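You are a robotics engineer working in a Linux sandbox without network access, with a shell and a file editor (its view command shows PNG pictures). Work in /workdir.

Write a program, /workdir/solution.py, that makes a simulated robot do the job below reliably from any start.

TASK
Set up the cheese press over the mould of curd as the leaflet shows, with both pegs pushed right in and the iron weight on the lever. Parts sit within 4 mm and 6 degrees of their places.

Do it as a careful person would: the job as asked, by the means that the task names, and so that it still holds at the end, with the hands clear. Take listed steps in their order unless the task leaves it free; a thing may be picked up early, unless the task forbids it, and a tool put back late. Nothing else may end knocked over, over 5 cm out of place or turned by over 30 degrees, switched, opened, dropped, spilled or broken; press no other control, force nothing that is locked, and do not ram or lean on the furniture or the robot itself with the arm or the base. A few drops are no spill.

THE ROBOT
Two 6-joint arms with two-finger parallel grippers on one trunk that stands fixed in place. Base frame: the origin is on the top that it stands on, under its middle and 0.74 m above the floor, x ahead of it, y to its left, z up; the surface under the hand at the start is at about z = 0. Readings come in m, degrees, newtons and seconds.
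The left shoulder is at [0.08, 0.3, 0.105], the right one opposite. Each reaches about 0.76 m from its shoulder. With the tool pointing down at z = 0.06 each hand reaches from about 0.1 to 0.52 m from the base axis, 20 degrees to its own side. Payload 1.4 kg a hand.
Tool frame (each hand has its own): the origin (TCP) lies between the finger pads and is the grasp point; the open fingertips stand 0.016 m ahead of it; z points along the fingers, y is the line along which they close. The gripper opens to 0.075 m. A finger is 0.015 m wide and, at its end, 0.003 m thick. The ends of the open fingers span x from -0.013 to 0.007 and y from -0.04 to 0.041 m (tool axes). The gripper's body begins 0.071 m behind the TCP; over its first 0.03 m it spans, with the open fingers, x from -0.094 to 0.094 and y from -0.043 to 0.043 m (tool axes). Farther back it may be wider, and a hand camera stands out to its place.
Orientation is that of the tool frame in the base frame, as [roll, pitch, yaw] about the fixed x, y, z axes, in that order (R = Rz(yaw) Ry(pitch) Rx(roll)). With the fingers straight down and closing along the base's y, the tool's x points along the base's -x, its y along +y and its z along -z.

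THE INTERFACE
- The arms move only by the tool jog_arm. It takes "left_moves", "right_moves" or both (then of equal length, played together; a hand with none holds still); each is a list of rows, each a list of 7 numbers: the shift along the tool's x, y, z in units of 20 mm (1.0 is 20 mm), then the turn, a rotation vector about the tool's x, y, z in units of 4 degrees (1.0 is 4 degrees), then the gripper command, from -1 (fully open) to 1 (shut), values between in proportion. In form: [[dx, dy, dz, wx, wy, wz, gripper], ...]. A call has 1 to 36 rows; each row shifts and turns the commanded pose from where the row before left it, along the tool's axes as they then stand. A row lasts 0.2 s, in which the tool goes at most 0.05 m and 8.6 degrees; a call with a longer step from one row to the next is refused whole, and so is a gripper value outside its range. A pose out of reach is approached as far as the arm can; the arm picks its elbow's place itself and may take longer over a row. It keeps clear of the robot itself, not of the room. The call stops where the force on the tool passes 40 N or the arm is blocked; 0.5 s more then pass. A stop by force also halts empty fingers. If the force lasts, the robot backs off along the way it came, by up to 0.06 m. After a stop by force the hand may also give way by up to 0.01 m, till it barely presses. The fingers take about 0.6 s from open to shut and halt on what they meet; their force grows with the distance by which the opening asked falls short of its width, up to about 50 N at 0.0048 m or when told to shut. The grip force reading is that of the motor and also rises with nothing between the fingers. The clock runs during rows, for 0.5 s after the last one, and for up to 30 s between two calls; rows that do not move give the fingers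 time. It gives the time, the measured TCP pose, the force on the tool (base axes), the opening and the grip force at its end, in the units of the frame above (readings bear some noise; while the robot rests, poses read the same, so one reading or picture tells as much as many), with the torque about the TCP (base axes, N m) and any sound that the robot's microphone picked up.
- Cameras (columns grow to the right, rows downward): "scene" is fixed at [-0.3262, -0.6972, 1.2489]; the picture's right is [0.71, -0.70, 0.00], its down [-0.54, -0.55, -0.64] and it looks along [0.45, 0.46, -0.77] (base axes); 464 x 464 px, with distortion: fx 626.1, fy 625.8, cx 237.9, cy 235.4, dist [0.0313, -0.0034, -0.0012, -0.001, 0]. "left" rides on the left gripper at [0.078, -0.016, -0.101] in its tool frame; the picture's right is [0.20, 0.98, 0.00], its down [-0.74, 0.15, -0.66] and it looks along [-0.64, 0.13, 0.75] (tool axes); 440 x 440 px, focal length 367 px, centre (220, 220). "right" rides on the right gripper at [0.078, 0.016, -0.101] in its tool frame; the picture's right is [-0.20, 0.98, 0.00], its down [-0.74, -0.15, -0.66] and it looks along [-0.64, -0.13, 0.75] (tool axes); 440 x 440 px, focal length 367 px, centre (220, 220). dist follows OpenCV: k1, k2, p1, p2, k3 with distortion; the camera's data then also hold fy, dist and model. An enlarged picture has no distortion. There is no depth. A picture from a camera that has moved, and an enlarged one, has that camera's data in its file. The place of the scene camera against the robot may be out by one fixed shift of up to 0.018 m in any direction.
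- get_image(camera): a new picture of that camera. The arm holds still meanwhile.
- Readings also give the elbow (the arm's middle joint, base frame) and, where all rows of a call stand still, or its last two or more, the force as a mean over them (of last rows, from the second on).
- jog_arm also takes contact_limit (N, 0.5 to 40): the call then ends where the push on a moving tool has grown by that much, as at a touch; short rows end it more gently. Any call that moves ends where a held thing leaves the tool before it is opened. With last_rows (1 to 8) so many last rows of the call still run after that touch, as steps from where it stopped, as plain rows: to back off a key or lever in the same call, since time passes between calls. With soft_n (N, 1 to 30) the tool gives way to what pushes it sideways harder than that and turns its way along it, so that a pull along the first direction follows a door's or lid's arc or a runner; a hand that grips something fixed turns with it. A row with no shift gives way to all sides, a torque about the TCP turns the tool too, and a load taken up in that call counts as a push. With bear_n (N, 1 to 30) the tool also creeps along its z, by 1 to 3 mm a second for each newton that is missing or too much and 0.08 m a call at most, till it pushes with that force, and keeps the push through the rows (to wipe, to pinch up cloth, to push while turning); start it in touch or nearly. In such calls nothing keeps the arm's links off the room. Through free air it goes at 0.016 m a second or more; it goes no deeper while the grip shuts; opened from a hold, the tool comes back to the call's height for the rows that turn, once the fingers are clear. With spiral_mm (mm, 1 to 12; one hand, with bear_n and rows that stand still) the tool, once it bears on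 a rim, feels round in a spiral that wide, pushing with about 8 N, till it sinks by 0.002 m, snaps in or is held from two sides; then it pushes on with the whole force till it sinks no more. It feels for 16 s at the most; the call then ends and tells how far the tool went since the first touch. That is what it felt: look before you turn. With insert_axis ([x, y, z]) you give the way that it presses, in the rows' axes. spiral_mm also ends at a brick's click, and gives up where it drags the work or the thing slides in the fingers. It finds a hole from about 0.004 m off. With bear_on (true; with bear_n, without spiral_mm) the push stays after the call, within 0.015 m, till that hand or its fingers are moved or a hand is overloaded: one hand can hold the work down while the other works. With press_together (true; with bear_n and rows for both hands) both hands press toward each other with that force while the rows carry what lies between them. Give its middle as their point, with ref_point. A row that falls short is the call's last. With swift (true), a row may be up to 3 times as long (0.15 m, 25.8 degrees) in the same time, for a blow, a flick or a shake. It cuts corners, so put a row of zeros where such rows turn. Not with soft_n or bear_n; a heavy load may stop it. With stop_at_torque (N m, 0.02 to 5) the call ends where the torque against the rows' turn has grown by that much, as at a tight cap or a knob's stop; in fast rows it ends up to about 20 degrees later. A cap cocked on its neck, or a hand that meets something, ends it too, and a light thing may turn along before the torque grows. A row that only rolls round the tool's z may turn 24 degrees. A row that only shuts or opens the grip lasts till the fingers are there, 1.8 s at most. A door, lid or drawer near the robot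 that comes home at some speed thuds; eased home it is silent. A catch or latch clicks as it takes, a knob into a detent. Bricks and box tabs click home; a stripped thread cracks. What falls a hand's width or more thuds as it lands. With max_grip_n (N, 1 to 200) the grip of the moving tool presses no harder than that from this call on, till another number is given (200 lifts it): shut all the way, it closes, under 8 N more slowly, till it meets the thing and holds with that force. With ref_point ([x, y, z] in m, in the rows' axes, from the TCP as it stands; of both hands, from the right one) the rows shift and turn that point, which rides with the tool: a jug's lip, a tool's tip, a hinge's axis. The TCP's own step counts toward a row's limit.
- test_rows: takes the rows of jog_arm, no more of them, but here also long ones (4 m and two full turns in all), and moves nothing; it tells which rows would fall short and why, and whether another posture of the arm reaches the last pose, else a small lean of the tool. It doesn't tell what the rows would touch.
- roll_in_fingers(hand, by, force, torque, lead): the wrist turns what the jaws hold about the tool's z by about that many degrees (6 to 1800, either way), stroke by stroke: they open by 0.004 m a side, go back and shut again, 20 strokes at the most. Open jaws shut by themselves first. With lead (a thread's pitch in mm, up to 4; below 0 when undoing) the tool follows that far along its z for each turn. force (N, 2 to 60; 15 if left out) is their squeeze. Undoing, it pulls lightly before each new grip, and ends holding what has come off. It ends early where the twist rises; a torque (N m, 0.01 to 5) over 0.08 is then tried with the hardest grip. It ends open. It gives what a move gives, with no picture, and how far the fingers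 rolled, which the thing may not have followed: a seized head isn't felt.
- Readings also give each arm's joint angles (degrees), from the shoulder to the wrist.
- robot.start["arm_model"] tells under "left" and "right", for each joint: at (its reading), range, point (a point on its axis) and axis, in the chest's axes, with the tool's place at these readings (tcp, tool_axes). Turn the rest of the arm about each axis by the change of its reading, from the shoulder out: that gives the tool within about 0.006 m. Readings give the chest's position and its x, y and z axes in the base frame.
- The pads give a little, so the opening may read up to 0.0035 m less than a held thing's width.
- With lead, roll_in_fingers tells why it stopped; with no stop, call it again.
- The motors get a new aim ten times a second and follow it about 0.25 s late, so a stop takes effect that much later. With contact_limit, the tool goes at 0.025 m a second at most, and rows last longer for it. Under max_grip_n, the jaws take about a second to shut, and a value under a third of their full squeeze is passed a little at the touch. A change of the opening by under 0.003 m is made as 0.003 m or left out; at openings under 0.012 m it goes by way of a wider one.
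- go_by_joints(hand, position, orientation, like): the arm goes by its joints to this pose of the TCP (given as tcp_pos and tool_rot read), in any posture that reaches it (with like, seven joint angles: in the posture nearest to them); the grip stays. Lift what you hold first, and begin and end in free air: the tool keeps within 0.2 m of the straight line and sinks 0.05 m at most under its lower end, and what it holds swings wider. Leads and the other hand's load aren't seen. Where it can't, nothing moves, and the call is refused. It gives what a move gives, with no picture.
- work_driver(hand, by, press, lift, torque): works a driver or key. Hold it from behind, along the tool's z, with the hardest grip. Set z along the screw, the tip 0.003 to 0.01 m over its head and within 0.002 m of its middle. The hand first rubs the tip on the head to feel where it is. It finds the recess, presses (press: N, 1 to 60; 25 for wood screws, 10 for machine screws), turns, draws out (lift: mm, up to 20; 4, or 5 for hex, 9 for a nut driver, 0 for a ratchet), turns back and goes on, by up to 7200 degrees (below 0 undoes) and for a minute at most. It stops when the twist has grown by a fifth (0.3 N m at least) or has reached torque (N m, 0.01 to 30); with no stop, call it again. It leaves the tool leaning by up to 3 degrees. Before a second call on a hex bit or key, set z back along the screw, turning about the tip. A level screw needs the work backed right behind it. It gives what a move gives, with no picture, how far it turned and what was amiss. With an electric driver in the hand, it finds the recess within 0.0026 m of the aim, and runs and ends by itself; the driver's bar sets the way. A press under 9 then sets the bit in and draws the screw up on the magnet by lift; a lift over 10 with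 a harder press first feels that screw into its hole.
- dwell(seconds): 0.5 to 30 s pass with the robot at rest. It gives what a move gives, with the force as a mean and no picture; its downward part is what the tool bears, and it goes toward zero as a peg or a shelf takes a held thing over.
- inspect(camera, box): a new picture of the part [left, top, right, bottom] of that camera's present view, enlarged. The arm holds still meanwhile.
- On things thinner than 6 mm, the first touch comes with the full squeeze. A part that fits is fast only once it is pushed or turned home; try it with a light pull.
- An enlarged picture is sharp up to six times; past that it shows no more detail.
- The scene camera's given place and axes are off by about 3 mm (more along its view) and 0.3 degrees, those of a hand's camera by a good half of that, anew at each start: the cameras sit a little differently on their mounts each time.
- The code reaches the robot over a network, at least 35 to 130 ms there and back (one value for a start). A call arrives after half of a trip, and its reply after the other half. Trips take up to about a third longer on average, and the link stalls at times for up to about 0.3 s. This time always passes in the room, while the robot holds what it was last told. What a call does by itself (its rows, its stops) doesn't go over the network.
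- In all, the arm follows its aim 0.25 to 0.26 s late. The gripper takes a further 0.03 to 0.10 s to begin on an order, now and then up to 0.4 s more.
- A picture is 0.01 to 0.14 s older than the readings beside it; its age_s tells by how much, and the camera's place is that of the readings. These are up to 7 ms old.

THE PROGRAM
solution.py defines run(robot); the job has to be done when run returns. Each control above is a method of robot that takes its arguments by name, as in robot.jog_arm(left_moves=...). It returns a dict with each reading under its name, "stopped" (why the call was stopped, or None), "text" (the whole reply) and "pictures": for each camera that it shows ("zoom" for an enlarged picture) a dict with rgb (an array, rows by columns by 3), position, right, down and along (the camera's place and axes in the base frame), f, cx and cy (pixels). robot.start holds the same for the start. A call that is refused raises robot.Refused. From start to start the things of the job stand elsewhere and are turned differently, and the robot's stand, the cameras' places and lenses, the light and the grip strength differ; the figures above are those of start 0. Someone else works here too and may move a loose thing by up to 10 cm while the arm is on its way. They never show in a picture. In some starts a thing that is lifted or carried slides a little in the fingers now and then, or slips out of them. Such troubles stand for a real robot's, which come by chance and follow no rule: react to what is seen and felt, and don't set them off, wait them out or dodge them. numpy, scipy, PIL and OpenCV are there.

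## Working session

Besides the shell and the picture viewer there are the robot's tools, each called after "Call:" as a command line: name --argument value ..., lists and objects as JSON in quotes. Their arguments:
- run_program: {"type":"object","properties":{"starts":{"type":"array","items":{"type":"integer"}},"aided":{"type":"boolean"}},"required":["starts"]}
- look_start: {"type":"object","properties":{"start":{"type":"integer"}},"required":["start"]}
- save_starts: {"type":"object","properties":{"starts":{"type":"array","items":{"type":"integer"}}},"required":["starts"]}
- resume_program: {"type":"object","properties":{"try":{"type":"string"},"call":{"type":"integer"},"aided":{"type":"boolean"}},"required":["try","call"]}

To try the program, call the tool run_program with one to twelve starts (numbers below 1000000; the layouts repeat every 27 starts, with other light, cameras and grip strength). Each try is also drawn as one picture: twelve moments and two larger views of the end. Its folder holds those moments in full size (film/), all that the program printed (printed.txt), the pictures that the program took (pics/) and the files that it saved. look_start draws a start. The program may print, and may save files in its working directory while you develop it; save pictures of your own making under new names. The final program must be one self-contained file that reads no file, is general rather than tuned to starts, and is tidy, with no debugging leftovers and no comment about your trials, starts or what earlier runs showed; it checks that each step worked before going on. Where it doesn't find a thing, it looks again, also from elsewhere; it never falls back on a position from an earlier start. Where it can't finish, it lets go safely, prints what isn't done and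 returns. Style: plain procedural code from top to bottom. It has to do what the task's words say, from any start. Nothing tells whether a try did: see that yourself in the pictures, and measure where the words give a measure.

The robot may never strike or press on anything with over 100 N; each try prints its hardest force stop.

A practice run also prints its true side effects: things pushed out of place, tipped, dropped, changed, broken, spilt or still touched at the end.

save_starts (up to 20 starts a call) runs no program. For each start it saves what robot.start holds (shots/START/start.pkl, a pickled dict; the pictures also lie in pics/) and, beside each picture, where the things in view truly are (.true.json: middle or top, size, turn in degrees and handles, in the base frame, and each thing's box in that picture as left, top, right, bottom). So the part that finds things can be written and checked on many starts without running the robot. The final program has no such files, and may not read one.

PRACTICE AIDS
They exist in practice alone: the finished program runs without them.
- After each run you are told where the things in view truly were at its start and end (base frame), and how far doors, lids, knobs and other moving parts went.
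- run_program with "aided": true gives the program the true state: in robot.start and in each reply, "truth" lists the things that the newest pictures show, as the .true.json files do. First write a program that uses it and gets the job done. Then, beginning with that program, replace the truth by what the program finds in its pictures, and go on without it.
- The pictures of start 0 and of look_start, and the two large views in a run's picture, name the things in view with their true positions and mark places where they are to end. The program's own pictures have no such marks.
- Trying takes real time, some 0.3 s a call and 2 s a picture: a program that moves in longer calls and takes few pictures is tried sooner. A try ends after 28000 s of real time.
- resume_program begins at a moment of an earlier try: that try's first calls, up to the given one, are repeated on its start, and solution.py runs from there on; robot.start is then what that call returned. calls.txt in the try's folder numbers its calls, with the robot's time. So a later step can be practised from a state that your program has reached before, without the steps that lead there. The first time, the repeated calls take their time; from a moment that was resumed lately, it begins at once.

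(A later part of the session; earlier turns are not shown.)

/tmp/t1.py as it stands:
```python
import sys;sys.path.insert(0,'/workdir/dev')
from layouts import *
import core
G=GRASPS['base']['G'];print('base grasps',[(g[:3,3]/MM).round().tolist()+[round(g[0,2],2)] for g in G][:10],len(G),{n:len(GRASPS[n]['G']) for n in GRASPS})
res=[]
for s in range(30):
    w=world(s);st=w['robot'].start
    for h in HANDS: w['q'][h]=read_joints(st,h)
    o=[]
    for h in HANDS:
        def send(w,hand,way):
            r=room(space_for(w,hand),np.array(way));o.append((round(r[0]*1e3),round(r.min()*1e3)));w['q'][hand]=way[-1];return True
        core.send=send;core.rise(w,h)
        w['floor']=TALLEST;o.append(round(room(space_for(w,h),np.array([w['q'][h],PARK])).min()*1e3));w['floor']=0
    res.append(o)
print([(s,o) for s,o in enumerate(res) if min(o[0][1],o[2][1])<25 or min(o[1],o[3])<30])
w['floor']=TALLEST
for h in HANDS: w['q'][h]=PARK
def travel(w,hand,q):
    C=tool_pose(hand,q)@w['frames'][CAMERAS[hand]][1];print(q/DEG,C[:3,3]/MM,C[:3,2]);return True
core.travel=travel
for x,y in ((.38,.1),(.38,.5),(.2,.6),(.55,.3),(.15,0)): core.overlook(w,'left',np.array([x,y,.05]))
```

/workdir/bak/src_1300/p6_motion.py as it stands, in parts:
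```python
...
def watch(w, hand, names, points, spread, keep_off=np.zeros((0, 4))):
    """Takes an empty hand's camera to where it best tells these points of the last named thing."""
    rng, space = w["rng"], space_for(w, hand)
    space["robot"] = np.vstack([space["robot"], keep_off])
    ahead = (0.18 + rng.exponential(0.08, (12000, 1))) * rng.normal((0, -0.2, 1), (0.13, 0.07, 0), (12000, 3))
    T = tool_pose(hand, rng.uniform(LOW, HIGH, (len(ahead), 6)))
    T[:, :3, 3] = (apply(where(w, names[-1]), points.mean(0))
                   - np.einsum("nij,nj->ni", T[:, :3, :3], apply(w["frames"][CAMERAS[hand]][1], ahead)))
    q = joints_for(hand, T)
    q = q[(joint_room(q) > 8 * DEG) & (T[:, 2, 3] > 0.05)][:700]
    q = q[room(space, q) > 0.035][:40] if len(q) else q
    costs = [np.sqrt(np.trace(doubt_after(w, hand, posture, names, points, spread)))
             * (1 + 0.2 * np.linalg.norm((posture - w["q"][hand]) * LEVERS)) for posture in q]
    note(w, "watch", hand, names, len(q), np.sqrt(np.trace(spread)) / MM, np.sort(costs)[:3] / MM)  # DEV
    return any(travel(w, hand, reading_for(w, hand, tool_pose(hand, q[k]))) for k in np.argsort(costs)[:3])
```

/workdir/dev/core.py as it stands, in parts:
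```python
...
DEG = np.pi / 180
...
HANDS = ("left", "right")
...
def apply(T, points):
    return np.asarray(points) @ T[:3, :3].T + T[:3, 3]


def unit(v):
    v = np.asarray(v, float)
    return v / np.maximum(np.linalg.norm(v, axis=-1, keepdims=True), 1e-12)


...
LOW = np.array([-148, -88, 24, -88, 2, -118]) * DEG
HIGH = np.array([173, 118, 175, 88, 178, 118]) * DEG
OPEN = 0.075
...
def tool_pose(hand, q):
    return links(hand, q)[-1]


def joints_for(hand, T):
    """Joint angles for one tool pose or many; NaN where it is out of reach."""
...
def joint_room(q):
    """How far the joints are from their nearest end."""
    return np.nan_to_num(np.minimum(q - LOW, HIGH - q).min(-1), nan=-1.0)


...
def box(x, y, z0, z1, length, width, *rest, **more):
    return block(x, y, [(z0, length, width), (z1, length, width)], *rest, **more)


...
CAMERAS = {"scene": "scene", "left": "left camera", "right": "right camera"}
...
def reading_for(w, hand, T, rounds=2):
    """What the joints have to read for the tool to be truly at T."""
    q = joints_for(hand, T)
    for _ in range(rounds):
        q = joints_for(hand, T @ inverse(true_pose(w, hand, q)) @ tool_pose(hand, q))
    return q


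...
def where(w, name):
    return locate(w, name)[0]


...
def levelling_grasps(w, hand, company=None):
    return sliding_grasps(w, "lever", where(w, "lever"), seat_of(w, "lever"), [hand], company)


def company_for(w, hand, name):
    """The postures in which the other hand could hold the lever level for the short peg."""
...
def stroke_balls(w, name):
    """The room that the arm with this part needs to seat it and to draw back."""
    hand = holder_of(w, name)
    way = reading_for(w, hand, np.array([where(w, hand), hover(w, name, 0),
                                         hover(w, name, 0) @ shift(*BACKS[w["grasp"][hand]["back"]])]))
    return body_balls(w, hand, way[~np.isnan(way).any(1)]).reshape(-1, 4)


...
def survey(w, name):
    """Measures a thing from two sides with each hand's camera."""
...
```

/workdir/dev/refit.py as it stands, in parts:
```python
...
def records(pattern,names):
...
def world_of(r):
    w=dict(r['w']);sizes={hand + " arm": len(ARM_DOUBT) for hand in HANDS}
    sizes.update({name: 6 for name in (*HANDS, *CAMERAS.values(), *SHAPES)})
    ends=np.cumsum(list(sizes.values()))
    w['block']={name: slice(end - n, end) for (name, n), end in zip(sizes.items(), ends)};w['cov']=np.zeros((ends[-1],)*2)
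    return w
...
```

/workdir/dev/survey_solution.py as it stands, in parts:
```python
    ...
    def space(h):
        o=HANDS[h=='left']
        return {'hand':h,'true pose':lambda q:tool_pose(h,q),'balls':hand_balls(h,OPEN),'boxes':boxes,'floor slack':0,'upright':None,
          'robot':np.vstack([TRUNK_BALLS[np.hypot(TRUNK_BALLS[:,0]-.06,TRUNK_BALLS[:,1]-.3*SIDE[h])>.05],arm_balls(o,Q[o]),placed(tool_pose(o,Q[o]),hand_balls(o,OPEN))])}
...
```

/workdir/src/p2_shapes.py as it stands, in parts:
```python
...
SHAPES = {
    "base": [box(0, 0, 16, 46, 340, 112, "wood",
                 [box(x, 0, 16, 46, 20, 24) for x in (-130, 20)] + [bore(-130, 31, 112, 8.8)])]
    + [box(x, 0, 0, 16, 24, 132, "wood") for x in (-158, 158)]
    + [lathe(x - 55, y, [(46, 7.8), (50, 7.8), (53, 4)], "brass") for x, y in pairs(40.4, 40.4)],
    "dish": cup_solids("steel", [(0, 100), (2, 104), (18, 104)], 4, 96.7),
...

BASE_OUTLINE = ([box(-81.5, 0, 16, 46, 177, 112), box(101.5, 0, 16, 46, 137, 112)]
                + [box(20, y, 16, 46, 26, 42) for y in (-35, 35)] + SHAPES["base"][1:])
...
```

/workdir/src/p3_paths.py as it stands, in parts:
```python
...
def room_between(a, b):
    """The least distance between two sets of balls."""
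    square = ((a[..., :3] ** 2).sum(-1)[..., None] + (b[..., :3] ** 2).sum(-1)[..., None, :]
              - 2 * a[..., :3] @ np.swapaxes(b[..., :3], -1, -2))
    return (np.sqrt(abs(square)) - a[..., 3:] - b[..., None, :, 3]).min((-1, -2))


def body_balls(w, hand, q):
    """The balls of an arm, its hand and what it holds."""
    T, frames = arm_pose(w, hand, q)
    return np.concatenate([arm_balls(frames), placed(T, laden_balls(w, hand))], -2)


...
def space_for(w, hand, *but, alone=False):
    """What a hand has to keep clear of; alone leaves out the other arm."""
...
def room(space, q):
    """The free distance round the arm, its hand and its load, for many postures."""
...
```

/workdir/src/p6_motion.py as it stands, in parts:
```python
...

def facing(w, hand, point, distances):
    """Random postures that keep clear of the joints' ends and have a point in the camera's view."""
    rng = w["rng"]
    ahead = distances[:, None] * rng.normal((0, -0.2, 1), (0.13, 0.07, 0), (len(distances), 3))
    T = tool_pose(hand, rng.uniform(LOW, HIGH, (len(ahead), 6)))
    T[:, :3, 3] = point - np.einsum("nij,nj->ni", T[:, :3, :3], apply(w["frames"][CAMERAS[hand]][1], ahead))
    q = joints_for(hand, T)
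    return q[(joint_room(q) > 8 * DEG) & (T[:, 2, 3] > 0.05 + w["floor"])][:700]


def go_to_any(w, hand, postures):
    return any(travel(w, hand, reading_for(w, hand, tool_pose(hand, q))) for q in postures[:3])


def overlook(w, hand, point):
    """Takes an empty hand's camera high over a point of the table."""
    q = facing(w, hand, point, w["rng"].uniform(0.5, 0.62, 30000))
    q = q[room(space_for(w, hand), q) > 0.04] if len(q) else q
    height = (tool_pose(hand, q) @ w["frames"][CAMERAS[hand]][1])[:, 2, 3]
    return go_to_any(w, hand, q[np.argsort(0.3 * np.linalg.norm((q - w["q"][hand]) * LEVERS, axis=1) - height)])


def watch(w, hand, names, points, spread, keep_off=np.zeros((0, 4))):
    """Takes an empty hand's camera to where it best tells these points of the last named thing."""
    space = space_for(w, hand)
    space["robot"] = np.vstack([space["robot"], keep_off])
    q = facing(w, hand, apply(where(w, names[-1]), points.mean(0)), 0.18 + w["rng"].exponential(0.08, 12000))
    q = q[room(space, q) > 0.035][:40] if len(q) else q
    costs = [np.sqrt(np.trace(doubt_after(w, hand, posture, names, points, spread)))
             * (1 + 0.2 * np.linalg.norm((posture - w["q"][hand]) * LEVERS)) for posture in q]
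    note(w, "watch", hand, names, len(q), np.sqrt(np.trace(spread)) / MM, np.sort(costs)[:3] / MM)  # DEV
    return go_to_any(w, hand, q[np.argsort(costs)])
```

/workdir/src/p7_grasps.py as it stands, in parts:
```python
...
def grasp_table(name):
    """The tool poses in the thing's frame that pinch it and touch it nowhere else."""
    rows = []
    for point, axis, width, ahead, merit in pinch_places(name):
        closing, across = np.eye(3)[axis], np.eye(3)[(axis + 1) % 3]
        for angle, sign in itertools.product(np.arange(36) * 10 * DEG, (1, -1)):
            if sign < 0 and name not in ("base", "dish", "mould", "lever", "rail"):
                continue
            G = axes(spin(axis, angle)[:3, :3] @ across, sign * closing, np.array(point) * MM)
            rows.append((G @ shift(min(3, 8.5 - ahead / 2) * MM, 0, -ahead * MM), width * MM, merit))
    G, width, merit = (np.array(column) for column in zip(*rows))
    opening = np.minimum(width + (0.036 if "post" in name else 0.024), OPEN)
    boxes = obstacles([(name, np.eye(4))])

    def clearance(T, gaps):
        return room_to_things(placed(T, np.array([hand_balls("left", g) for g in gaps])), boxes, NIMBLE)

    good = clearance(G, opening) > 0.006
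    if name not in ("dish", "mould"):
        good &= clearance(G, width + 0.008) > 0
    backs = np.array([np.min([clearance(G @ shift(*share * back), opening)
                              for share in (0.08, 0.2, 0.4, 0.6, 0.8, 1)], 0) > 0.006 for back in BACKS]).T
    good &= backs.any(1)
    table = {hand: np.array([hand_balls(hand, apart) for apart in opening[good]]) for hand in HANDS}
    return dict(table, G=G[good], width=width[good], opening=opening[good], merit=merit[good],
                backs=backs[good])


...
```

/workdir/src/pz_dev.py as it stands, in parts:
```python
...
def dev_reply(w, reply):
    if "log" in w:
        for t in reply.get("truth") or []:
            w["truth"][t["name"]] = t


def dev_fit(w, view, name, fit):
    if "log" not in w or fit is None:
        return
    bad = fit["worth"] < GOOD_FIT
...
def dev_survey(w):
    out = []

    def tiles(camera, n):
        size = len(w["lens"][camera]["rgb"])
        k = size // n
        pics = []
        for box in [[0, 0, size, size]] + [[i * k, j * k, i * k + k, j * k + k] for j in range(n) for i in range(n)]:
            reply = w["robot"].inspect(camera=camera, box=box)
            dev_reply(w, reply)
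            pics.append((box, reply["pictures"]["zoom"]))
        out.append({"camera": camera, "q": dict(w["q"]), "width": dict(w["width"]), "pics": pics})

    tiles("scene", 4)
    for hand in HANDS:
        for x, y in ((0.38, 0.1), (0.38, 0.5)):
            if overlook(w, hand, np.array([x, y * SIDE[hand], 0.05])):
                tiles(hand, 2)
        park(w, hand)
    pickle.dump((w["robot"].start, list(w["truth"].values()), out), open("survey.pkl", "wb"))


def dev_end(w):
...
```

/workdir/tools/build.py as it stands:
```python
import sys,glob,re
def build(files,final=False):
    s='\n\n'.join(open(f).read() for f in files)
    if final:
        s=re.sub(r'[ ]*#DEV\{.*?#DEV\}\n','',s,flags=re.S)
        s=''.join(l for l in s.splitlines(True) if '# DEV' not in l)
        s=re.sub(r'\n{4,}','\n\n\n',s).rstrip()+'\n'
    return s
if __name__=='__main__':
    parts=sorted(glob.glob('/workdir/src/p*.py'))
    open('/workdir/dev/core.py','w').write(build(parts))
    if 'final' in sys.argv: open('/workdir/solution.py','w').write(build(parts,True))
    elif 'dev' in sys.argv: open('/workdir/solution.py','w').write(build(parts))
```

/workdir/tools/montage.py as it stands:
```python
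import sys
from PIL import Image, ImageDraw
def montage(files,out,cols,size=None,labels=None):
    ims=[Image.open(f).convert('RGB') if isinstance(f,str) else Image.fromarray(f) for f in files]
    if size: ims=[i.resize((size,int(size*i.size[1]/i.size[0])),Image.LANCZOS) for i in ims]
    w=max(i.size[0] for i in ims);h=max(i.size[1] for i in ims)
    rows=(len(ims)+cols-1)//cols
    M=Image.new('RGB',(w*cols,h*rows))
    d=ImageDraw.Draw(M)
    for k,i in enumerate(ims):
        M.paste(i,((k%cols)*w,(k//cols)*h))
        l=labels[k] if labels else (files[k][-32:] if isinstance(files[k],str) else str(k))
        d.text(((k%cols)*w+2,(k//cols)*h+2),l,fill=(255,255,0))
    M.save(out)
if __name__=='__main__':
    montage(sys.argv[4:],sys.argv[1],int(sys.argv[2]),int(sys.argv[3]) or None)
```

```bash
cd /workdir; python3 - <<'E'
f='src/p6_motion.py';s=open(f).read()
i=s.index('def facing');j=s.index('def go_to_any');s=s[:i]+s[j:]
i=s.index('    q = facing(w, hand, point');j=s.index('def watch')
s=s[:i]+'''    q = w["rng"].uniform(LOW + 6 * DEG, HIGH - 6 * DEG, (60000, 6))
    q[:, :3] = w["rng"].uniform((-90, -60, 50), (120, 25, 140), (len(q), 3)) * DEG
    cameras = tool_pose(hand, q) @ w["frames"][CAMERAS[hand]][1]
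    sight, ray = point - cameras[:, :3, 3], cameras[:, :3, :3] @ unit((0, -0.15, 1))
    costs = (np.linalg.norm(unit(sight) - ray, axis=1) + 0.8 * ray[:, 2]
             + 2 * abs(np.linalg.norm(sight, axis=1) - 0.55))
    q = q[np.argsort(costs)[:150]]
    return go_to_any(w, hand, q[room(space_for(w, hand), q) > 0.04])


'''+s[j:]
s=s.replace('''    space = space_for(w, hand)
    space["robot"] = np.vstack([space["robot"], keep_off])
    q = facing(w, hand, apply(where(w, names[-1]), points.mean(0)), 0.18 + w["rng"].exponential(0.08, 12000))
''','''    rng, space = w["rng"], space_for(w, hand)
    space["robot"] = np.vstack([space["robot"], keep_off])
    ahead = (0.18 + rng.exponential(0.08, (12000, 1))) * rng.normal((0, -0.2, 1), (0.13, 0.07, 0), (12000, 3))
    T = tool_pose(hand, rng.uniform(LOW, HIGH, (len(ahead), 6)))
    T[:, :3, 3] = (apply(where(w, names[-1]), points.mean(0))
                   - np.einsum("nij,nj->ni", T[:, :3, :3], apply(w["frames"][CAMERAS[hand]][1], ahead)))
    q = joints_for(hand, T)
    q = q[(joint_room(q) > 8 * DEG) & (T[:, 2, 3] > 0.05)][:700]
''')
open(f,'w').write(s)
f='src/p2_shapes.py';s=open(f).read()
s=s.replace('[box(-81.5, 0, 16, 46, 177, 112), box(101.5, 0, 16, 46, 137, 112)]','[box(-81.5, 0, 16, 46, 177, 112), box(101.5, 0, 16, 46, 137, 112)]')
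open(f,'w').write(s)
f='src/p7_grasps.py';s=open(f).read()
s=s.replace('''            rows.append((G @''','''            if name == "base" and G[2, 2] > -0.98:
                continue
            rows.append((G @''')
open(f,'w').write(s)
E
python3 tools/build.py dev; sed -i 's/range(30)/range(1)/' /tmp/t1.py; python3 /tmp/t1.py | cut -c1-200; timeout 500 python3 dev/mock.py 3 2>&1 | tail -5; grep "[A-Z][A-Z][A-Z]" /tmp/mock3.txt | grep "SITE\|ROUTE\|HAND\|SET\|BLOCK" | cut -c7-70 | tr '\n' ';'
```

```text
base grasps [[17.0, -34.0, 55.0, np.float64(0.17)], [18.0, -34.0, 55.0, np.float64(0.17)], [20.0, -34.0, 55.0, np.float64(0.0)], [20.0, -34.0, 55.0, np.float64(0.0)], [22.0, -34.0, 55.0, np.float64(-0
[]
[-18.6 -25.2  95.5  81.8  38.6 105.5] [262.4 240.5 483.3] [ 0.2 -0.2 -1. ]
[-41.9 -36.2  95.8  76.9  61.7 102.5] [243.5 286.3 468.1] [ 0.2  0.4 -0.9]
[nan nan nan nan nan nan] [nan nan nan] [nan nan nan]
[nan nan nan nan nan nan] [nan nan nan] [nan nan nan]
[ 89.6 -38.1  86.2  77.4  74.4 111.2] [-60.8 178.6 507.6] [ 0.3 -0.5 -0.8]
    ~~~~~~~^^^^^^^^^^^^^^^^^^^^^
  File "/workdir/dev/core.py", line 991, in believe
    flaws[:3, :3] += np.outer(sight, sight) * (0.002 ** 2 + (0.00015 / fit["extent"]) ** 2)
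                                                                       ~~~^^^^^^^^^^
KeyError: 'extent'
```

```bash
cd /workdir; python3 - <<'E'
f='src/p6_motion.py';s=open(f).read()
s=s.replace('''    q = q[np.argsort(costs)[:150]]
''','''    q = q[np.argsort(costs)[:300]]
    q = q[abs(reading_for(w, hand, tool_pose(hand, q)) - q).max(1) < 0.2]
''')
open(f,'w').write(s)
E
cat dev/mock.py; python3 tools/build.py dev; python3 /tmp/t1.py | cut -c1-200 | tail -5
```

```text
"""Kinematic stand-in for the robot: checks logic and planning without the simulator."""
import sys,os;sys.path.insert(0,'/workdir/dev')
import core
from layouts import *
W={}
class Mock:
    class Refused(Exception): pass
    def __init__(s,k):
        s.start=pickle.load(open(f'/workdir/shots/{k}/start.pkl','rb'));s.k=k
        s.cmd={h:read_pose(s.start,h) for h in HANDS};s.t=0;s.n=0;s.q={}
    def reply(s):
        w=W['w'];r={'stopped':None,'clock':s.t,'text':''}
        for h in HANDS:
            q=joints_for(h,s.cmd[h]);assert not np.isnan(q).any()
            q0=q
            for _ in range(3): q=q0+load_torques(w,h,links(h,q))/STIFFNESS
            q=s.q[h]=np.clip(s.q.get(h,q),q-FRICTION,q+FRICTION);T=tool_pose(h,q)
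            r[h+'_tcp_pos']=T[:3,3];r[h+'_tool_rot']=Rotation.from_matrix(T[:3,:3]).as_euler('xyz',degrees=True)
            r[h+'_joint angles']=np.insert(q/DEG,2,0);r[h+'_grip_force']=0.;r[h+'_ft_force']=[0,0,0]
            r[h+'_grip_width']=GRASPS[w['held'][h]]['width'][w['grasp'][h]['row']]-.001 if w['held'][h] else w['opening'][h]
        return r
    def jog_arm(s,**k):
        for h in HANDS:
            rows=k.get(h+'_moves',[]);assert len(rows)<=36
            for r in rows:
                t=np.array(r[:6])*np.repeat([.02,4*DEG],3)
                assert np.linalg.norm(t[:3])<=.05 and np.linalg.norm(t[3:])<=8.6*DEG and -1<=r[6]<=1,r
                s.cmd[h]=s.cmd[h]@from_twist(t)
            s.t+=.2*len(rows)
        s.t+=.6
        return s.reply()
    def test_rows(s,**k): return {}
    def inspect(s,camera,box):
        p=dict(s.start['pictures'][camera]);z=len(p['rgb'])/(box[2]-box[0]);s.n+=1
        p.update(f=p['f']*z,cx=(p['cx']-box[0])*z,cy=(p['cy']-box[1])*z)
        return {'pictures':{'zoom':p}}
def fake_view(p): return {'f':p['f'],'size':len(p['rgb']),'centre':np.array([p['cx'],p['cy']])}
def fake_fit(view,name,T,spread,others,rng):
    m=edge_marks(view,name,T,others,100)
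    if len(m['X'])<12: return None
    rows=np.einsum('nik,nk->ni',pixel_motion(view,T,m['X']),m['normal'])
    k=0.8/np.hypot(.35,.00015*view['f']/m['X'][:,2])/np.sqrt(max(len(rows)/25,1))
    return {'pose':T,'surprise':0,'middle':apply(inverse(T),m['X'].mean(0)),'swell':m['outward']*np.hypot(.3,.0002*view['f']/m['X'][:,2])*k,'quality':.9,'length':m['length'].sum(),'rows':rows*k[:,None],'values':np.zeros(len(rows))}
def begin(w):
    W['w']=w;w['log'],w['truth'],w['calls']=open('/tmp/mock%d.txt'%w['robot'].k,'w'),{},0
    for n,T in layout(w['robot'].k%27).items():
        A=adjoint(pose(T[:3,:3].T));set_frame(w,n,'room',T,A@doubt((3,3,.7),(.2,.2,2))@A.T)
core.is_home=lambda w,n:not holder_of(w,n) and gap(where(w,n),seat_of(w,n))[0]<.012;core.make_view=fake_view;core.fit_part=fake_fit;core.dev_fit=lambda *a:0;core.dev_begin=begin;core.dev_end=lambda w:0;core.seek=lambda w,n:note(w,'SEEK',n) or True
if __name__=='__main__':
    for k in map(int,sys.argv[1:]):
        r=Mock(k);t=time.time();core.run(r);print(k,'sim %.0f s, %d pictures, %d calls, cpu %.0f s'%(r.t,r.n,0,time.time()-t),flush=True)
[-18.6 -25.2  95.5  81.8  38.6 105.5] [262.4 240.5 483.3] [ 0.2 -0.2 -1. ]
[-41.9 -36.2  95.8  76.9  61.7 102.5] [243.5 286.3 468.1] [ 0.2  0.4 -0.9]
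[-85.5 -43.1 106.4  66.7  39.4 103.9] [188.5 370.6 479.5] [ 0.2  0.5 -0.8]
[  9.2  -9.3  65.3  73.5  84.3 102.3] [307.8 136.3 504.4] [ 0.5  0.4 -0.7]
[ 89.6 -38.1  86.2  77.4  74.4 111.2] [-60.8 178.6 507.6] [ 0.3 -0.5 -0.8]
```

```bash
cd /workdir; python3 - <<'E'
f='src/pz_dev.py';s=open(f).read()
s=s.replace('''        w["truth"][t["name"]] = t
    P = truth.true_poses''','''        w["truth"][t["name"]] = t


def dev_place(w):
    import truth
    P = truth.true_poses''')
s=s.replace('open("survey.pkl", "wb"))\n','open("survey.pkl", "wb"))\n    dev_place(w)\n')
open(f,'w').write(s)
f='dev/mock.py';s=open(f).read()
s=s.replace("'surprise':0,","'surprise':0,'extent':np.sqrt(m['X'].var(0)[:2].sum()),").replace("core.dev_end=lambda w:0;","core.dev_end=core.dev_survey=lambda w:0;")
open(f,'w').write(s)
E
python3 tools/build.py dev; export OMP_NUM_THREADS=1 OPENBLAS_NUM_THREADS=1; timeout 560 python3 dev/mock.py 3 2>&1 | tail -5; grep "SITE\|ROUTE\|HAND\|SET\|BLOCK" /tmp/mock3.txt | cut -c14-70 | tr '\n' ';'
```

```text
3 sim 901 s, 241 pictures, 0 calls, cpu 166 s
SITE [264.  42.] -54 54.45 [26.   3.7  3.4  4.   3.7  5.6;SITE [270.5  89.4] -164 38.6 [3.9 3.7 2.1 3.9 3.8 5.6 1.9;SITE [269.5  21.4] 176 39.0 [4.7 3.7 2.1 3.9 3.5 5.6 1.9 ;SET DOWN base left [270.5  89.4   0. ];ROUTE dish 2.0 0 0;ROUTE dish 4.0 0 0;ROUTE mould 2.0 0 0;ROUTE mould 4.0 0 0;ROUTE follower 2.0 0 0;ROUTE follower 4.0 0 0;ROUTE drilled post 2.0 0 0;ROUTE drilled post 4.0 0 0;ROUTE plain post 2.0 0 0;ROUTE plain post 4.0 0 0;ROUTE long peg 1.36 0 0.05;ROUTE long peg 1.36 0 0.05;ROUTE rail 0.46 0 0;HAND OVER rail right [253.4 -40.6 161. ];ROUTE rail 2.23 0 0;ROUTE ram 2.0 0 0;ROUTE ram 4.0 0 0;ROUTE lever 0.73 0 0;HAND OVER lever right [428.   49.4 274.9];ROUTE lever 2.98 0 0;ROUTE short peg 0.17 0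 0;HAND OVER short peg right [502.   72.8 306.4];ROUTE short peg 2.24 0 0;ROUTE weight 1.74 0 0;ROUTE weight 3.53 0 0;
```

Call:
run_program --starts '[30,33,41,31,11,24]' --aided true

```text
start 30: the program ran to its end; ended at 1320 s after 953 calls; force stops 0; side effects: none; picture: runs/019_start30/film.png
truly, at the start (base frame, m): cheese press base middle [0.264, 0.042, 0.027], turned -54.0 degrees; whey dish middle [0.253, 0.322, 0.009], turned -100.0 degrees; cheese mould middle [0.409, 0.39, 0.036], turned -104.0 degrees; round follower middle [0.197, 0.514, 0.019], turned -35.0 degrees; drilled post middle [0.475, -0.146, 0.119], turned -92.0 degrees; plain post middle [0.615, -0.167, 0.119], turned -77.0 degrees; guide rail middle [0.23, -0.466, 0.008], turned -53.0 degrees; square ram middle [0.458, -0.35, 0.047], turned -90.0 degrees; press lever middle [0.488, 0.05, 0.038], turned -90.0 degrees; iron weight middle [0.359, 0.493, 0.017], turned 7.0 degrees; long peg middle [0.332, -0.2, 0.03], turned -90.0 degrees; short peg middle [0.311, -0.26, 0.031], turned -90.0 degrees; leaflet middle [0.64, 0.305, 0.133], turned -94.0 degrees
truly, at the end (base frame, m): cheese press base middle [0.27, 0.011, 0.027], turned 173.0 degrees; whey dish middle [0.325, 0.004, 0.055], turned -121.0 degrees; cheese mould middle [0.323, 0.005, 0.086], turned -155.0 degrees; round follower middle [0.323, 0.005, 0.117], turned -142.0 degrees; drilled post middle [0.398, -0.006, 0.137], turned 172.0 degrees; plain post middle [0.249, 0.013, 0.136], turned -7.0 degrees; guide rail middle [0.323, 0.004, 0.174], turned -7.0 degrees; square ram middle [0.323, 0.004, 0.179], turned -7.0 degrees; press lever middle [0.266, 0.011, 0.239], turned 172.0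 degrees; iron weight middle [0.128, 0.03, 0.257], turned -97.0 degrees; long peg middle [0.402, 0.02, 0.031], turned 173.0 degrees; short peg middle [0.398, 0.0, 0.234], turned -7.0 degrees

start 33: the program ran to its end; ended at 1673 s after 1052 calls; force stops 0; side effects: ch short peg is still touched; picture: runs/019_start33/film.png
truly, at the start (base frame, m): cheese press base middle [0.222, -0.138, 0.027], turned -97.0 degrees; whey dish middle [0.152, 0.125, 0.009], turned -165.0 degrees; cheese mould middle [0.458, 0.085, 0.036], turned -98.0 degrees; round follower middle [0.233, 0.294, 0.019], turned -154.0 degrees; drilled post middle [0.578, -0.56, 0.119], turned -113.0 degrees; plain post middle [0.559, -0.298, 0.119], turned -85.0 degrees; guide rail middle [0.233, -0.599, 0.008], turned 153.0 degrees; square ram middle [0.458, -0.55, 0.047], turned -90.0 degrees; press lever middle [0.488, -0.15, 0.038], turned -90.0 degrees; iron weight middle [0.347, 0.18, 0.017], turned -166.0 degrees; long peg middle [0.332, -0.4, 0.03], turned -90.0 degrees; short peg middle [0.311, -0.46, 0.031], turned -90.0 degrees; leaflet middle [0.628, 0.201, 0.133], turned -91.0 degrees
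truly, at the end (base frame, m): cheese press base middle [0.329, -0.155, 0.027], turned -106.0 degrees; whey dish middle [0.345, -0.101, 0.055], turned 18.0 degrees; cheese mould middle [0.344, -0.104, 0.086], turned -117.0 degrees; round follower middle [0.344, -0.103, 0.117], turned 105.0 degrees; drilled post middle [0.366, -0.03, 0.136], turned -106.0 degrees; plain post middle [0.324, -0.174, 0.136], turned -106.0 degrees; guide rail middle [0.345, -0.102, 0.173], turned 74.0 degrees; square ram middle [0.345, -0.102, 0.179], turned -104.0 degrees; press lever middle [0.328, -0.159, 0.238], turned -106.0 degrees; iron weight middle [0.347, 0.18, 0.017], turned -166.0 degrees; long peg middle [0.341, -0.023, 0.031], turned -106.0 degrees; short peg middle [0.33, -0.401, 0.414], turned -119.0 degrees
Not done: short peg

start 41: the program ran to its end; ended at 676 s after 483 calls; force stops 0; side effects: none; picture: runs/019_start41/film.png
truly, at the start (base frame, m): cheese press base middle [0.314, -0.283, 0.027], turned -92.0 degrees; whey dish middle [0.057, -0.121, 0.009], turned -12.0 degrees; cheese mould middle [0.332, 0.012, 0.036], turned 143.0 degrees; round follower middle [0.169, 0.009, 0.019], turned -2.0 degrees; drilled post middle [0.171, -0.232, 0.119], turned -134.0 degrees; plain post middle [0.554, -0.494, 0.119], turned 62.0 degrees; guide rail middle [0.245, -0.657, 0.008], turned -27.0 degrees; square ram middle [0.408, -0.65, 0.047], turned -90.0 degrees; press lever middle [0.438, -0.25, 0.038], turned -90.0 degrees; iron weight middle [0.374, 0.138, 0.017], turned -69.0 degrees; short peg middle [0.261, -0.56, 0.031], turned -90.0 degrees; leaflet middle [0.595, -0.038, 0.133], turned -87.0 degrees
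truly, at the end (base frame, m): cheese press base middle [0.314, -0.283, 0.027], turned -92.0 degrees; whey dish middle [0.316, -0.228, 0.055], turned 32.0 degrees; cheese mould middle [0.317, -0.228, 0.086], turned 87.0 degrees; round follower middle [0.318, -0.228, 0.117], turned -30.0 degrees; drilled post middle [0.319, -0.154, 0.136], turned -92.0 degrees; plain post middle [0.537, -0.66, 0.015], turned 72.0 degrees; press lever middle [0.438, -0.25, 0.038], turned -90.0 degrees; iron weight middle [0.374, 0.138, 0.017], turned -69.0 degrees; long peg middle [0.282, -0.5, 0.03], turned -90.0 degrees
Not done: plain post

start 31: the program ran to its end; ended at 1786 s after 1078 calls; force stops 0; side effects: none; picture: runs/019_start31/film.png
truly, at the start (base frame, m): cheese press base middle [0.326, -0.107, 0.027], turned -92.0 degrees; whey dish middle [0.16, -0.141, 0.009], turned 24.0 degrees; cheese mould middle [0.375, 0.154, 0.036], turned 77.0 degrees; round follower middle [0.269, 0.394, 0.019], turned -91.0 degrees; drilled post middle [0.547, -0.312, 0.119], turned 8.0 degrees; plain post middle [0.554, -0.44, 0.119], turned -170.0 degrees; guide rail middle [0.312, -0.552, 0.008], turned -70.0 degrees; square ram middle [0.408, -0.5, 0.047], turned -90.0 degrees; press lever middle [0.438, -0.1, 0.038], turned -90.0 degrees; iron weight middle [0.324, 0.266, 0.017], turned 120.0 degrees; long peg middle [0.282, -0.35, 0.03], turned -90.0 degrees; short peg middle [0.261, -0.41, 0.031], turned -90.0 degrees; leaflet middle [0.583, 0.212, 0.133], turned -87.0 degrees
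truly, at the end (base frame, m): cheese press base middle [0.284, 0.037, 0.027], turned -78.0 degrees; whey dish middle [0.272, 0.091, 0.055], turned 40.0 degrees; cheese mould middle [0.272, 0.091, 0.086], turned 50.0 degrees; round follower middle [0.272, 0.092, 0.117], turned -167.0 degrees; drilled post middle [0.257, 0.163, 0.137], turned 102.0 degrees; plain post middle [0.288, 0.017, 0.136], turned -78.0 degrees; guide rail middle [0.273, 0.09, 0.174], turned -78.0 degrees; square ram middle [0.273, 0.09, 0.179], turned -78.0 degrees; press lever middle [0.284, 0.033, 0.239], turned -78.0 degrees; iron weight middle [0.313, -0.103, 0.257], turned 74.0 degrees; long peg middle [0.231, 0.159, 0.031], turned -78.0 degrees; short peg middle [0.25, 0.161, 0.234], turned -78.0 degrees; leaflet middle [0.583, 0.212, 0.133], turned -87.0 degrees

start 11: the program ran to its end; ended at 1503 s after 1025 calls; force stops 0; side effects: ch short peg is still touched; picture: runs/019_start11/film.png
truly, at the start (base frame, m): cheese press base middle [0.282, -0.163, 0.027], turned 123.0 degrees; whey dish middle [0.249, 0.126, 0.009], turned -6.0 degrees; cheese mould middle [0.418, 0.093, 0.036], turned 151.0 degrees; round follower middle [0.315, 0.288, 0.019], turned 64.0 degrees; drilled post middle [0.645, -0.305, 0.119], turned 21.0 degrees; plain post middle [0.562, -0.535, 0.119], turned 75.0 degrees; guide rail middle [0.282, -0.573, 0.008], turned 160.0 degrees; square ram middle [0.458, -0.55, 0.047], turned -90.0 degrees; press lever middle [0.488, -0.15, 0.038], turned -90.0 degrees; iron weight middle [0.475, 0.237, 0.017], turned 13.0 degrees; long peg middle [0.332, -0.4, 0.03], turned -90.0 degrees; short peg middle [0.311, -0.46, 0.031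], turned -90.0 degrees; leaflet middle [0.661, 0.169, 0.133], turned -86.0 degrees
truly, at the end (base frame, m): cheese press base middle [0.257, -0.036, 0.027], turned 155.0 degrees; cheese mould middle [0.307, -0.06, 0.086], turned 125.0 degrees; round follower middle [0.307, -0.06, 0.117], turned -9.0 degrees; drilled post middle [0.375, -0.091, 0.136], turned -25.0 degrees; plain post middle [0.239, -0.027, 0.136], turned 155.0 degrees; guide rail middle [0.307, -0.059, 0.173], turned 155.0 degrees; square ram middle [0.307, -0.059, 0.179], turned -25.0 degrees; press lever middle [0.254, -0.035, 0.238], turned 155.0 degrees; iron weight middle [0.475, 0.237, 0.017], turned 13.0 degrees; short peg middle [0.315, -0.399, 0.437], turned -132.0 degrees
Not done: short peg

start 24: the program ran to its end; ended at 1767 s after 1167 calls; force stops 0; side effects: none; picture: runs/019_start24/film.png
truly, at the start (base frame, m): cheese press base middle [0.303, -0.195, 0.027], turned 59.0 degrees; whey dish middle [0.161, 0.102, 0.009], turned -154.0 degrees; cheese mould middle [0.451, 0.171, 0.036], turned 42.0 degrees; round follower middle [0.227, 0.282, 0.019], turned 178.0 degrees; drilled post middle [0.355, -0.648, 0.119], turned -98.0 degrees; plain post middle [0.551, -0.267, 0.119], turned -92.0 degrees; guide rail middle [0.164, -0.586, 0.008], turned -110.0 degrees; press lever middle [0.488, -0.15, 0.038], turned -90.0 degrees; iron weight middle [0.34, 0.191, 0.017], turned 152.0 degrees; long peg middle [0.332, -0.4, 0.03], turned -90.0 degrees; leaflet middle [0.653, 0.178, 0.133], turned -94.0 degrees
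truly, at the end (base frame, m): cheese press base middle [0.278, -0.158, 0.027], turned -65.0 degrees; whey dish middle [0.253, -0.11, 0.055], turned 14.0 degrees; cheese mould middle [0.254, -0.108, 0.086], turned 0.0 degrees; round follower middle [0.254, -0.108, 0.117], turned 112.0 degrees; drilled post middle [0.223, -0.041, 0.137], turned -65.0 degrees; plain post middle [0.286, -0.176, 0.136], turned -65.0 degrees; guide rail middle [0.254, -0.108, 0.174], turned 115.0 degrees; square ram middle [0.254, -0.108, 0.179], turned -65.0 degrees; press lever middle [0.279, -0.16, 0.239], turned -65.0 degrees; iron weight middle [0.337, -0.286, 0.257], turned 70.0 degrees; long peg middle [0.199, -0.051, 0.031], turned -65.0 degrees; short peg middle [0.217, -0.044, 0.234], turned -65.0 degrees
solution.py:581: RuntimeWarning: divide by zero encountered in divide
  bend = abs(X[:, 2] / depth[0] + X[:, 2] / depth[2] - 2) * view["f"]
```

```bash
cd /workdir; mkdir -p bak/src_1500 && cp src/*.py bak/src_1500/
for s in 33 11; do echo == $s; awk '/ROUTE short peg/{on=1} on' runs/019_start$s/log.txt | grep "[A-Z][A-Z][A-Z]" | grep -v "TRUTH\|BAD" | cut -c1-7,14-105 | head -24; done; echo == 41; awk '/ROUTE plain post/{on=1} on' runs/019_start41/log.txt | grep -v " fit [0-9]\|TRUTH\|watch" | cut -c1-7,14-125 | head -30
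```

```text
== 33
1090.1 ROUTE short peg 0.89 0 0
1090.1 TAKE short peg right [ -0.1   0.4 -17.2] [ 0.7  0.1 -0.7] 0
1124.6 ROUTE short peg 2.04 0 0
1124.6 PUT IN short peg right [ 0.8 -0.  -0.6] [ 56.8   5.   83.7  61.  131.8  65.8]
1203.2 ROUTE short peg 1.94 0 0
1203.2 PUT IN short peg right [ 0.8  0.1 -0.6] [ 53.9  -5.1  98.3  45.  124.5  69. ]
1235.1 ROUTE short peg 0.91 0 0
1235.1 PUT IN short peg right [ 0.8  0.3 -0.5] [ 51.6 -14.2 113.8  26.2 119.9  72.4]
1283.3 ROUTE short peg 0.3 0 0
1283.3 PUT IN short peg right [ 0.8  0.3 -0.5] [ 51.6 -14.3 114.   26.  119.8  72.2]
1313.5 ROUTE short peg 0.3 0 0
1313.5 PUT IN short peg right [ 0.8  0.1 -0.6] [ 53.9  -5.1  98.2  44.9 124.7  69.1]
1349.9 ROUTE short peg 0.3 0 0
1349.9 PUT IN short peg right [ 0.7 -0.  -0.7] [ 55.9   6.3  81.1  63.9 129.8  67.3]
1396.0 ROUTE short peg 0.11 0 0
1396.0 HAND OVER short peg right [236.1  74.5 308.2]
1430.8 TAKE short peg left [-2.6  1.5 -5. ] [ 0.4 -0.9 -0. ] 0
1445.6 BLOCKED False
1449.4 ROUTE short peg 0.08 0 0
1449.4 HAND OVER short peg right [494.4   0.4 321.8]
1488.8 TAKE short peg left [ -0.   -3.8 -11.2] [ 0.5 -0.8  0.2] 0
1502.0 BLOCKED False
1505.8 ROUTE short peg 0.12 0 0
1505.8 HAND OVER short peg right [348.9 -61.4 379.2]
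== 11
1111.5 ROUTE short peg 0.13 0 0
1111.5 TAKE short peg right [  3.7  -6.4 -17.3] [ 0.2  0.5 -0.9] 3
1146.5 ROUTE short peg 0.13 0 0
1146.5 TAKE short peg right [  1.2  -2.1 -16.5] [ 0.1  0.5 -0.9] 3
1173.0 ROUTE short peg 0.15 0 0
1173.0 TAKE short peg right [  3.7  -6.4 -17.3] [ 0.1  0.5 -0.9] 3
1195.3 ROUTE short peg 0.17 0 0
1195.3 TAKE short peg right [  2.1  -7.7 -16. ] [-0.1  0.3 -1. ] 3
1222.3 ROUTE short peg 0.16 0 0
1222.3 TAKE short peg right [  1.2  -2.1 -16.5] [ 0.1  0.5 -0.9] 3
1248.2 HAND OVER short peg right [539.2  87.8 408.9]
1261.7 TAKE short peg left [  1.3   4.7 -22.6] [ 0.5 -0.6  0.6] 2
1279.7 ROUTE short peg 0.2 0 0
1279.7 HAND OVER short peg right [ 510.5 -200.   355.6]
1294.7 TAKE short peg left [  2.    3.5 -23.4] [ 0.4 -0.9  0. ] 2
1305.7 BLOCKED False
1309.4 ROUTE short peg 0.14 0 0
1309.4 HAND OVER short peg right [434.3 216.1 261.1]
1325.5 TAKE short peg left [  6.4  -1.7 -18.4] [ 0.8 -0.5  0.1] 0
1334.8 BLOCKED False
1338.5 ROUTE short peg 0.14 0 0
1338.5 HAND OVER short peg right [ 520.5 -191.9  360.6]
1353.0 TAKE short peg left [  4.7   4.7 -18.4] [ 0.2 -0.9  0.3] 0
1362.4 BLOCKED False
== 41
 601.9 ROUTE plain post 1.8 0 0
 601.9 TAKE plain post right [  0.    5.  171.4] [ 0.8 -0.4 -0.5] 0
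 601.9 path left 0.04 2
 608.9 arrived left [-0.4 -0.  -0.2  1.3 -0.7 -0.1]
 608.9 path right 0.04 3
 614.8 arrived right [ 0.2  0.4 -0.2  0.1  0.   0.4]
 617.8 at grasp [-1.5 -1.5  0.8  0.3 -0.1  0. ] [ 1.  -0.5 -0.4]
 619.5 at grasp [ 0.7  0.  -0.5 -0.  -0.1  0.1] [ 1.1 -0.6 -0.7]
 621.7 closed 23.7 51.8
 626.4 lift [-0.9  0.4  0.3  0.   0.  -0. ] [-2.8  1.2  2.2] 23.7
 629.0 lift [ 0.4 -0.2 -0.1 -0.1  0.1  0. ] [-4.5  2.   2.6] 23.7
 629.0 ROUTE plain post 3.6 0 0
 629.0 PUT IN plain post right [ 0.9 -0.  -0.5] [  1.3 -50.9 137.3  31.1  93.2   1.4]
 629.0 path right 0.04 3
 631.7 STOPPED stopped in row 9 (right hand): the held thing left the tool; the commanded pose is now the measured one
 631.7 path right 0.04 3
 637.5 arrived right [ 0.4 -0.   1.4 -1.1  0.9 -0.8]
 637.5 LOST plain post
 643.2 SEEK plain post
 643.2 ROUTE plain post
 643.2 ROUTE plain post
 643.2 ROUTE plain post
 643.2 ROUTE plain post
 643.2 ROUTE plain post
 643.2 ROUTE plain post
 643.2 ROUTE plain post
 643.2 ROUTE plain post
 643.2 ROUTE plain post
 643.2 ROUTE plain post
 643.2 path right 0.04 2
```

```bash
cd /workdir; awk '$1>=1124 && $1<=1204' runs/019_start33/log.txt | grep -v "TRUTH [dmfpr]\|TRUTH lo\|arrived\|path\| base \|rail\|mould\|ram \|dish\|foll\|plain\|rack\|cradle\|block\|long peg\|weight" | cut -c1-7,14-100 | head -44; echo; awk '$1>=1430 && $1<=1446' runs/019_start33/log.txt | grep "short\|grasp" | cut -c1-7,14-100; echo; awk '$1>=1111 && $1<=1147' runs/019_start11/log.txt | grep "short\|grasp\|closed\|lift\|GOAL\|GLI\|SHORT" | cut -c1-7,14-100
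```

```text
1124.6 lift [ 1.4 -1.  -0.9 -0.2 -0.3  0.3] [ 1.2  0.4 -1.3] 16.7
1124.6    fit 799 right short peg q0.57 s0.4 n1093 
1124.6    fit 800 scene short peg q0.64 s1.3 n141 
1124.6 ROUTE short peg 2.04 0 0
1124.6 PUT IN short peg right [ 0.8 -0.  -0.6] [ 56.8   5.   83.7  61.  131.8  65.8]
1152.8    fit 805 right drilled post q0.79 s1.0 n238 
1152.8    fit 805 right short peg q0.71 s0.3 n570 
1152.8    fit 806 scene drilled post q0.67 s1.0 n846 
1154.6 line up short peg [49.8  4.1] 1.31
1154.6 watch left ['drilled post', 'short peg'] 40 1.31 [0.9 1.  1. ]
1160.7    fit 810 left lever q0.65 s2.0 n202 
1160.7    fit 810 left drilled post q0.69 s1.8 n681 
1160.7    fit 810 left short peg q0.51 s2.4 n91 
1160.7    fit 811 left drilled post q0.77 s2.0 n924 slid 3
1160.7    fit 811 left short peg q0.65 s1.5 n399 slid 3
1165.4    fit 816 left drilled post q0.76 s1.7 n930 slid 3
1165.4    fit 816 left short peg q0.56 s2.8 n390 
1165.4 line up short peg [43.3  3.1] 1.44
1165.4 watch left ['drilled post', 'short peg'] 40 1.44 [0.7 0.7 0.8]
1174.9    fit 819 left lever q0.83 s1.7 n195 
1174.9    fit 819 left drilled post q0.71 s1.3 n402 
1174.9    fit 819 left short peg q0.50 s2.4 n234 
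1174.9    fit 820 left drilled post q0.72 s0.4 n616 
1174.9    fit 820 left short peg q0.65 s0.8 n768 
1179.0    fit 825 left drilled post q0.73 s0.2 n693 
1179.0    fit 825 left short peg q0.67 s0.9 n738 
1179.0 line up short peg [43.5  1. ] 0.61
1179.0 watch left ['drilled post', 'short peg'] 40 0.61 [0.5 0.5 0.5]
1188.5    fit 828 left lever q0.68 s1.7 n364 
1188.5    fit 828 left drilled post q0.70 s1.4 n771 
1188.5    fit 828 left short peg q0.48 s1.1 n135 
1188.5    fit 829 left drilled post q0.82 s0.8 n1038 
1188.5    fit 829 left short peg q0.68 s2.7 n504 slid 3
1192.8    fit 834 left drilled post q0.84 s0.6 n1050 
1192.8    fit 834 left short peg q0.71 s0.9 n513 
1192.8 line up short peg [43.4  0.4] 0.82
1192.8 watch left ['drilled post', 'short peg'] 40 0.82 [0.5 0.5 0.6]
1198.8    fit 837 left lever q0.59 s1.1 n166 
1198.8    fit 837 left drilled post q0.67 s1.1 n661 
1198.8    fit 837 left short peg q0.63 s1.0 n100 
1198.8    fit 838 left drilled post q0.68 s0.4 n1476 
1198.8    fit 838 left short peg q0.69 s0.9 n426 
1203.2    fit 843 left drilled post q0.70 s0.4 n1494 
1203.2    fit 843 left short peg q0.64 s0.7 n405 

1430.8    fit 972 scene short peg q0.68 s1.9 n411 
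1430.8 TAKE short peg left [-2.6  1.5 -5. ] [ 0.4 -0.9 -0. ] 0
1439.5    fit 975 left short peg q0.48 s2.5 n319 
1439.5    fit 976 left short peg q0.50 s0.7 n1530 
1443.0    fit 979 left short peg q0.53 s1.2 n540 
1443.0 at grasp [ 0.4  0.3  1.2 -0.1  0.1 -0.2] [-0.  -0.4 -0.1]
1445.6 at grasp [-0.2  4.7 -1.4 -1.8  0.  -0.3] [ 1.9 -9.1  0.3]

1111.5 ROUTE short peg 0.13 0 0
1111.5 TAKE short peg right [  3.7  -6.4 -17.3] [ 0.2  0.5 -0.9] 3
1128.7    fit 820 right short peg q0.52 s1.8 n193 
1128.7    fit BAD 821 right short peg q0.43 s1.1 n1156 slid 4
1128.7    fit 822 scene short peg q0.62 s0.9 n177 
1131.1    fit 824 right short peg q0.61 s2.2 n363 slid 3
1131.1 at grasp [-0.6 -0.4  0.9 -0.1 -0.1  0.1] [ 0.3  1.4 -2. ]
1134.4 at grasp [-0.   0.6  0.  -0.2  0.1  0.3] [ 0.   0.3 -0.9]
1141.0 closed 22.1 50.9
1146.5 ROUTE short peg 0.13 0 0
1146.5 TAKE short peg right [  1.2  -2.1 -16.5] [ 0.1  0.5 -0.9] 3
```

```bash
cd /workdir; grep -h SITE runs/019_start{11,33}/log.txt | cut -c14-110; cat > /tmp/r2.py <<'E'
import sys;sys.path.insert(0,'/workdir/dev')
from refit import *
def state(d,call):
    r=[r for r in records(d,list(SHAPES)) if r['call']<=call][-1];w=world_of(r)
    w.update(rng=np.random.default_rng(0),floor=0.,opening=dict.fromkeys(HANDS,OPEN),shunned=dict.fromkeys(HANDS,()),grasp={h:{'back':0,'row':0} for h in HANDS},done=[])
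    return w
if __name__=='__main__':
    w=state('/workdir/runs/019_start33',843);w['opening']['right']=.042
    print([round(g['value'],2) for g in levelling_grasps(w,'left')])
    for b in range(5):
        w['grasp']['right']['back']=b
        print(b,[round(g['value'],2) for g in levelling_grasps(w,'left',[(1,stroke_balls(w,'short peg'))])][:4])
    S=body_balls(w,'right',w['q']['right'])
    print([round(g['value'],2) for g in levelling_grasps(w,'left',[(1,S)])][:4])
    w['held']=dict(w['held'],right=None)
    print([(round(v,2),round(room_between(S,b)*1e3)) for v,b in company_for(w,'right','short peg')])
E
python3 /tmp/r2.py;  python3 tools/montage.py v/a.png 3 400 runs/019_start33/fits/0979.png runs/019_start33/fits/0975.png runs/019_start11/fits/0824.png
```

```text
SITE [ 281.7 -162.6] 123 52.5 [26.   3.7  2.1  4.2  5.4  2.   3.4  1.9  1.9  1.9]
SITE [267.9 -36.6] 167 37.63 [5.2 3.7 2.1 4.1 5.2 1.9 2.  1.9 1.9 1.9]
SITE [258.6 -38.7] 155 37.78 [5.2 3.7 2.1 4.1 5.2 1.9 2.2 1.9 1.9 1.9]
SITE [ 221.  -139.1] -96 59.58 [26.   4.1  3.4  4.1  7.8  3.6  3.4  3.3  1.9  1.9]
SITE [ 329.4 -155.8] -106 35.18 [4.8 3.7 2.3 4.  3.3 1.9 1.9 2.  1.9 1.9]
SITE [ 305.3 -107.6] -56 35.64 [5.3 3.7 2.1 4.3 3.2 1.9 1.9 1.9 1.9 1.9]
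[np.float64(0.72), np.float64(0.66), np.float64(0.65), np.float64(0.65), np.float64(0.65), np.float64(0.63), np.float64(0.62), np.float64(0.55), np.float64(0.5), np.float64(0.49), np.float64(0.47), np.float64(0.43), np.float64(0.35), np.float64(0.35), np.float64(0.34), np.float64(0.31), np.float64(0.26), np.float64(0.23), np.float64(0.17), np.float64(0.13), np.float64(0.09), np.float64(0.06), np.float64(0.05), np.float64(0.02)]
0 []
1 []
2 [np.float64(0.22), np.float64(0.14), np.float64(0.12), np.float64(0.04)]
3 [np.float64(0.04)]
4 [np.float64(0.22), np.float64(0.15), np.float64(0.12), np.float64(0.05)]
[np.float64(0.4), np.float64(0.34), np.float64(0.22), np.float64(0.15)]
[(np.float64(0.72), -12), (np.float64(0.66), -26), (np.float64(0.65), -8), (np.float64(0.65), 17), (np.float64(0.65), -38), (np.float64(0.63), 17), (np.float64(0.62), -40), (np.float64(0.55), 7), (np.float64(0.5), 6), (np.float64(0.49), 12), (np.float64(0.47), -39), (np.float64(0.43), -23), (np.float64(0.35), -36), (np.float64(0.35), -22), (np.float64(0.34), -11), (np.float64(0.31), -27), (np.float64(0.26), -24), (np.float64(0.23), 0), (np.float64(0.17), -37), (np.float64(0.13), 1), (np.float64(0.09), -23), (np.float64(0.06), -48), (np.float64(0.05), -18), (np.float64(0.02), -14)]
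```

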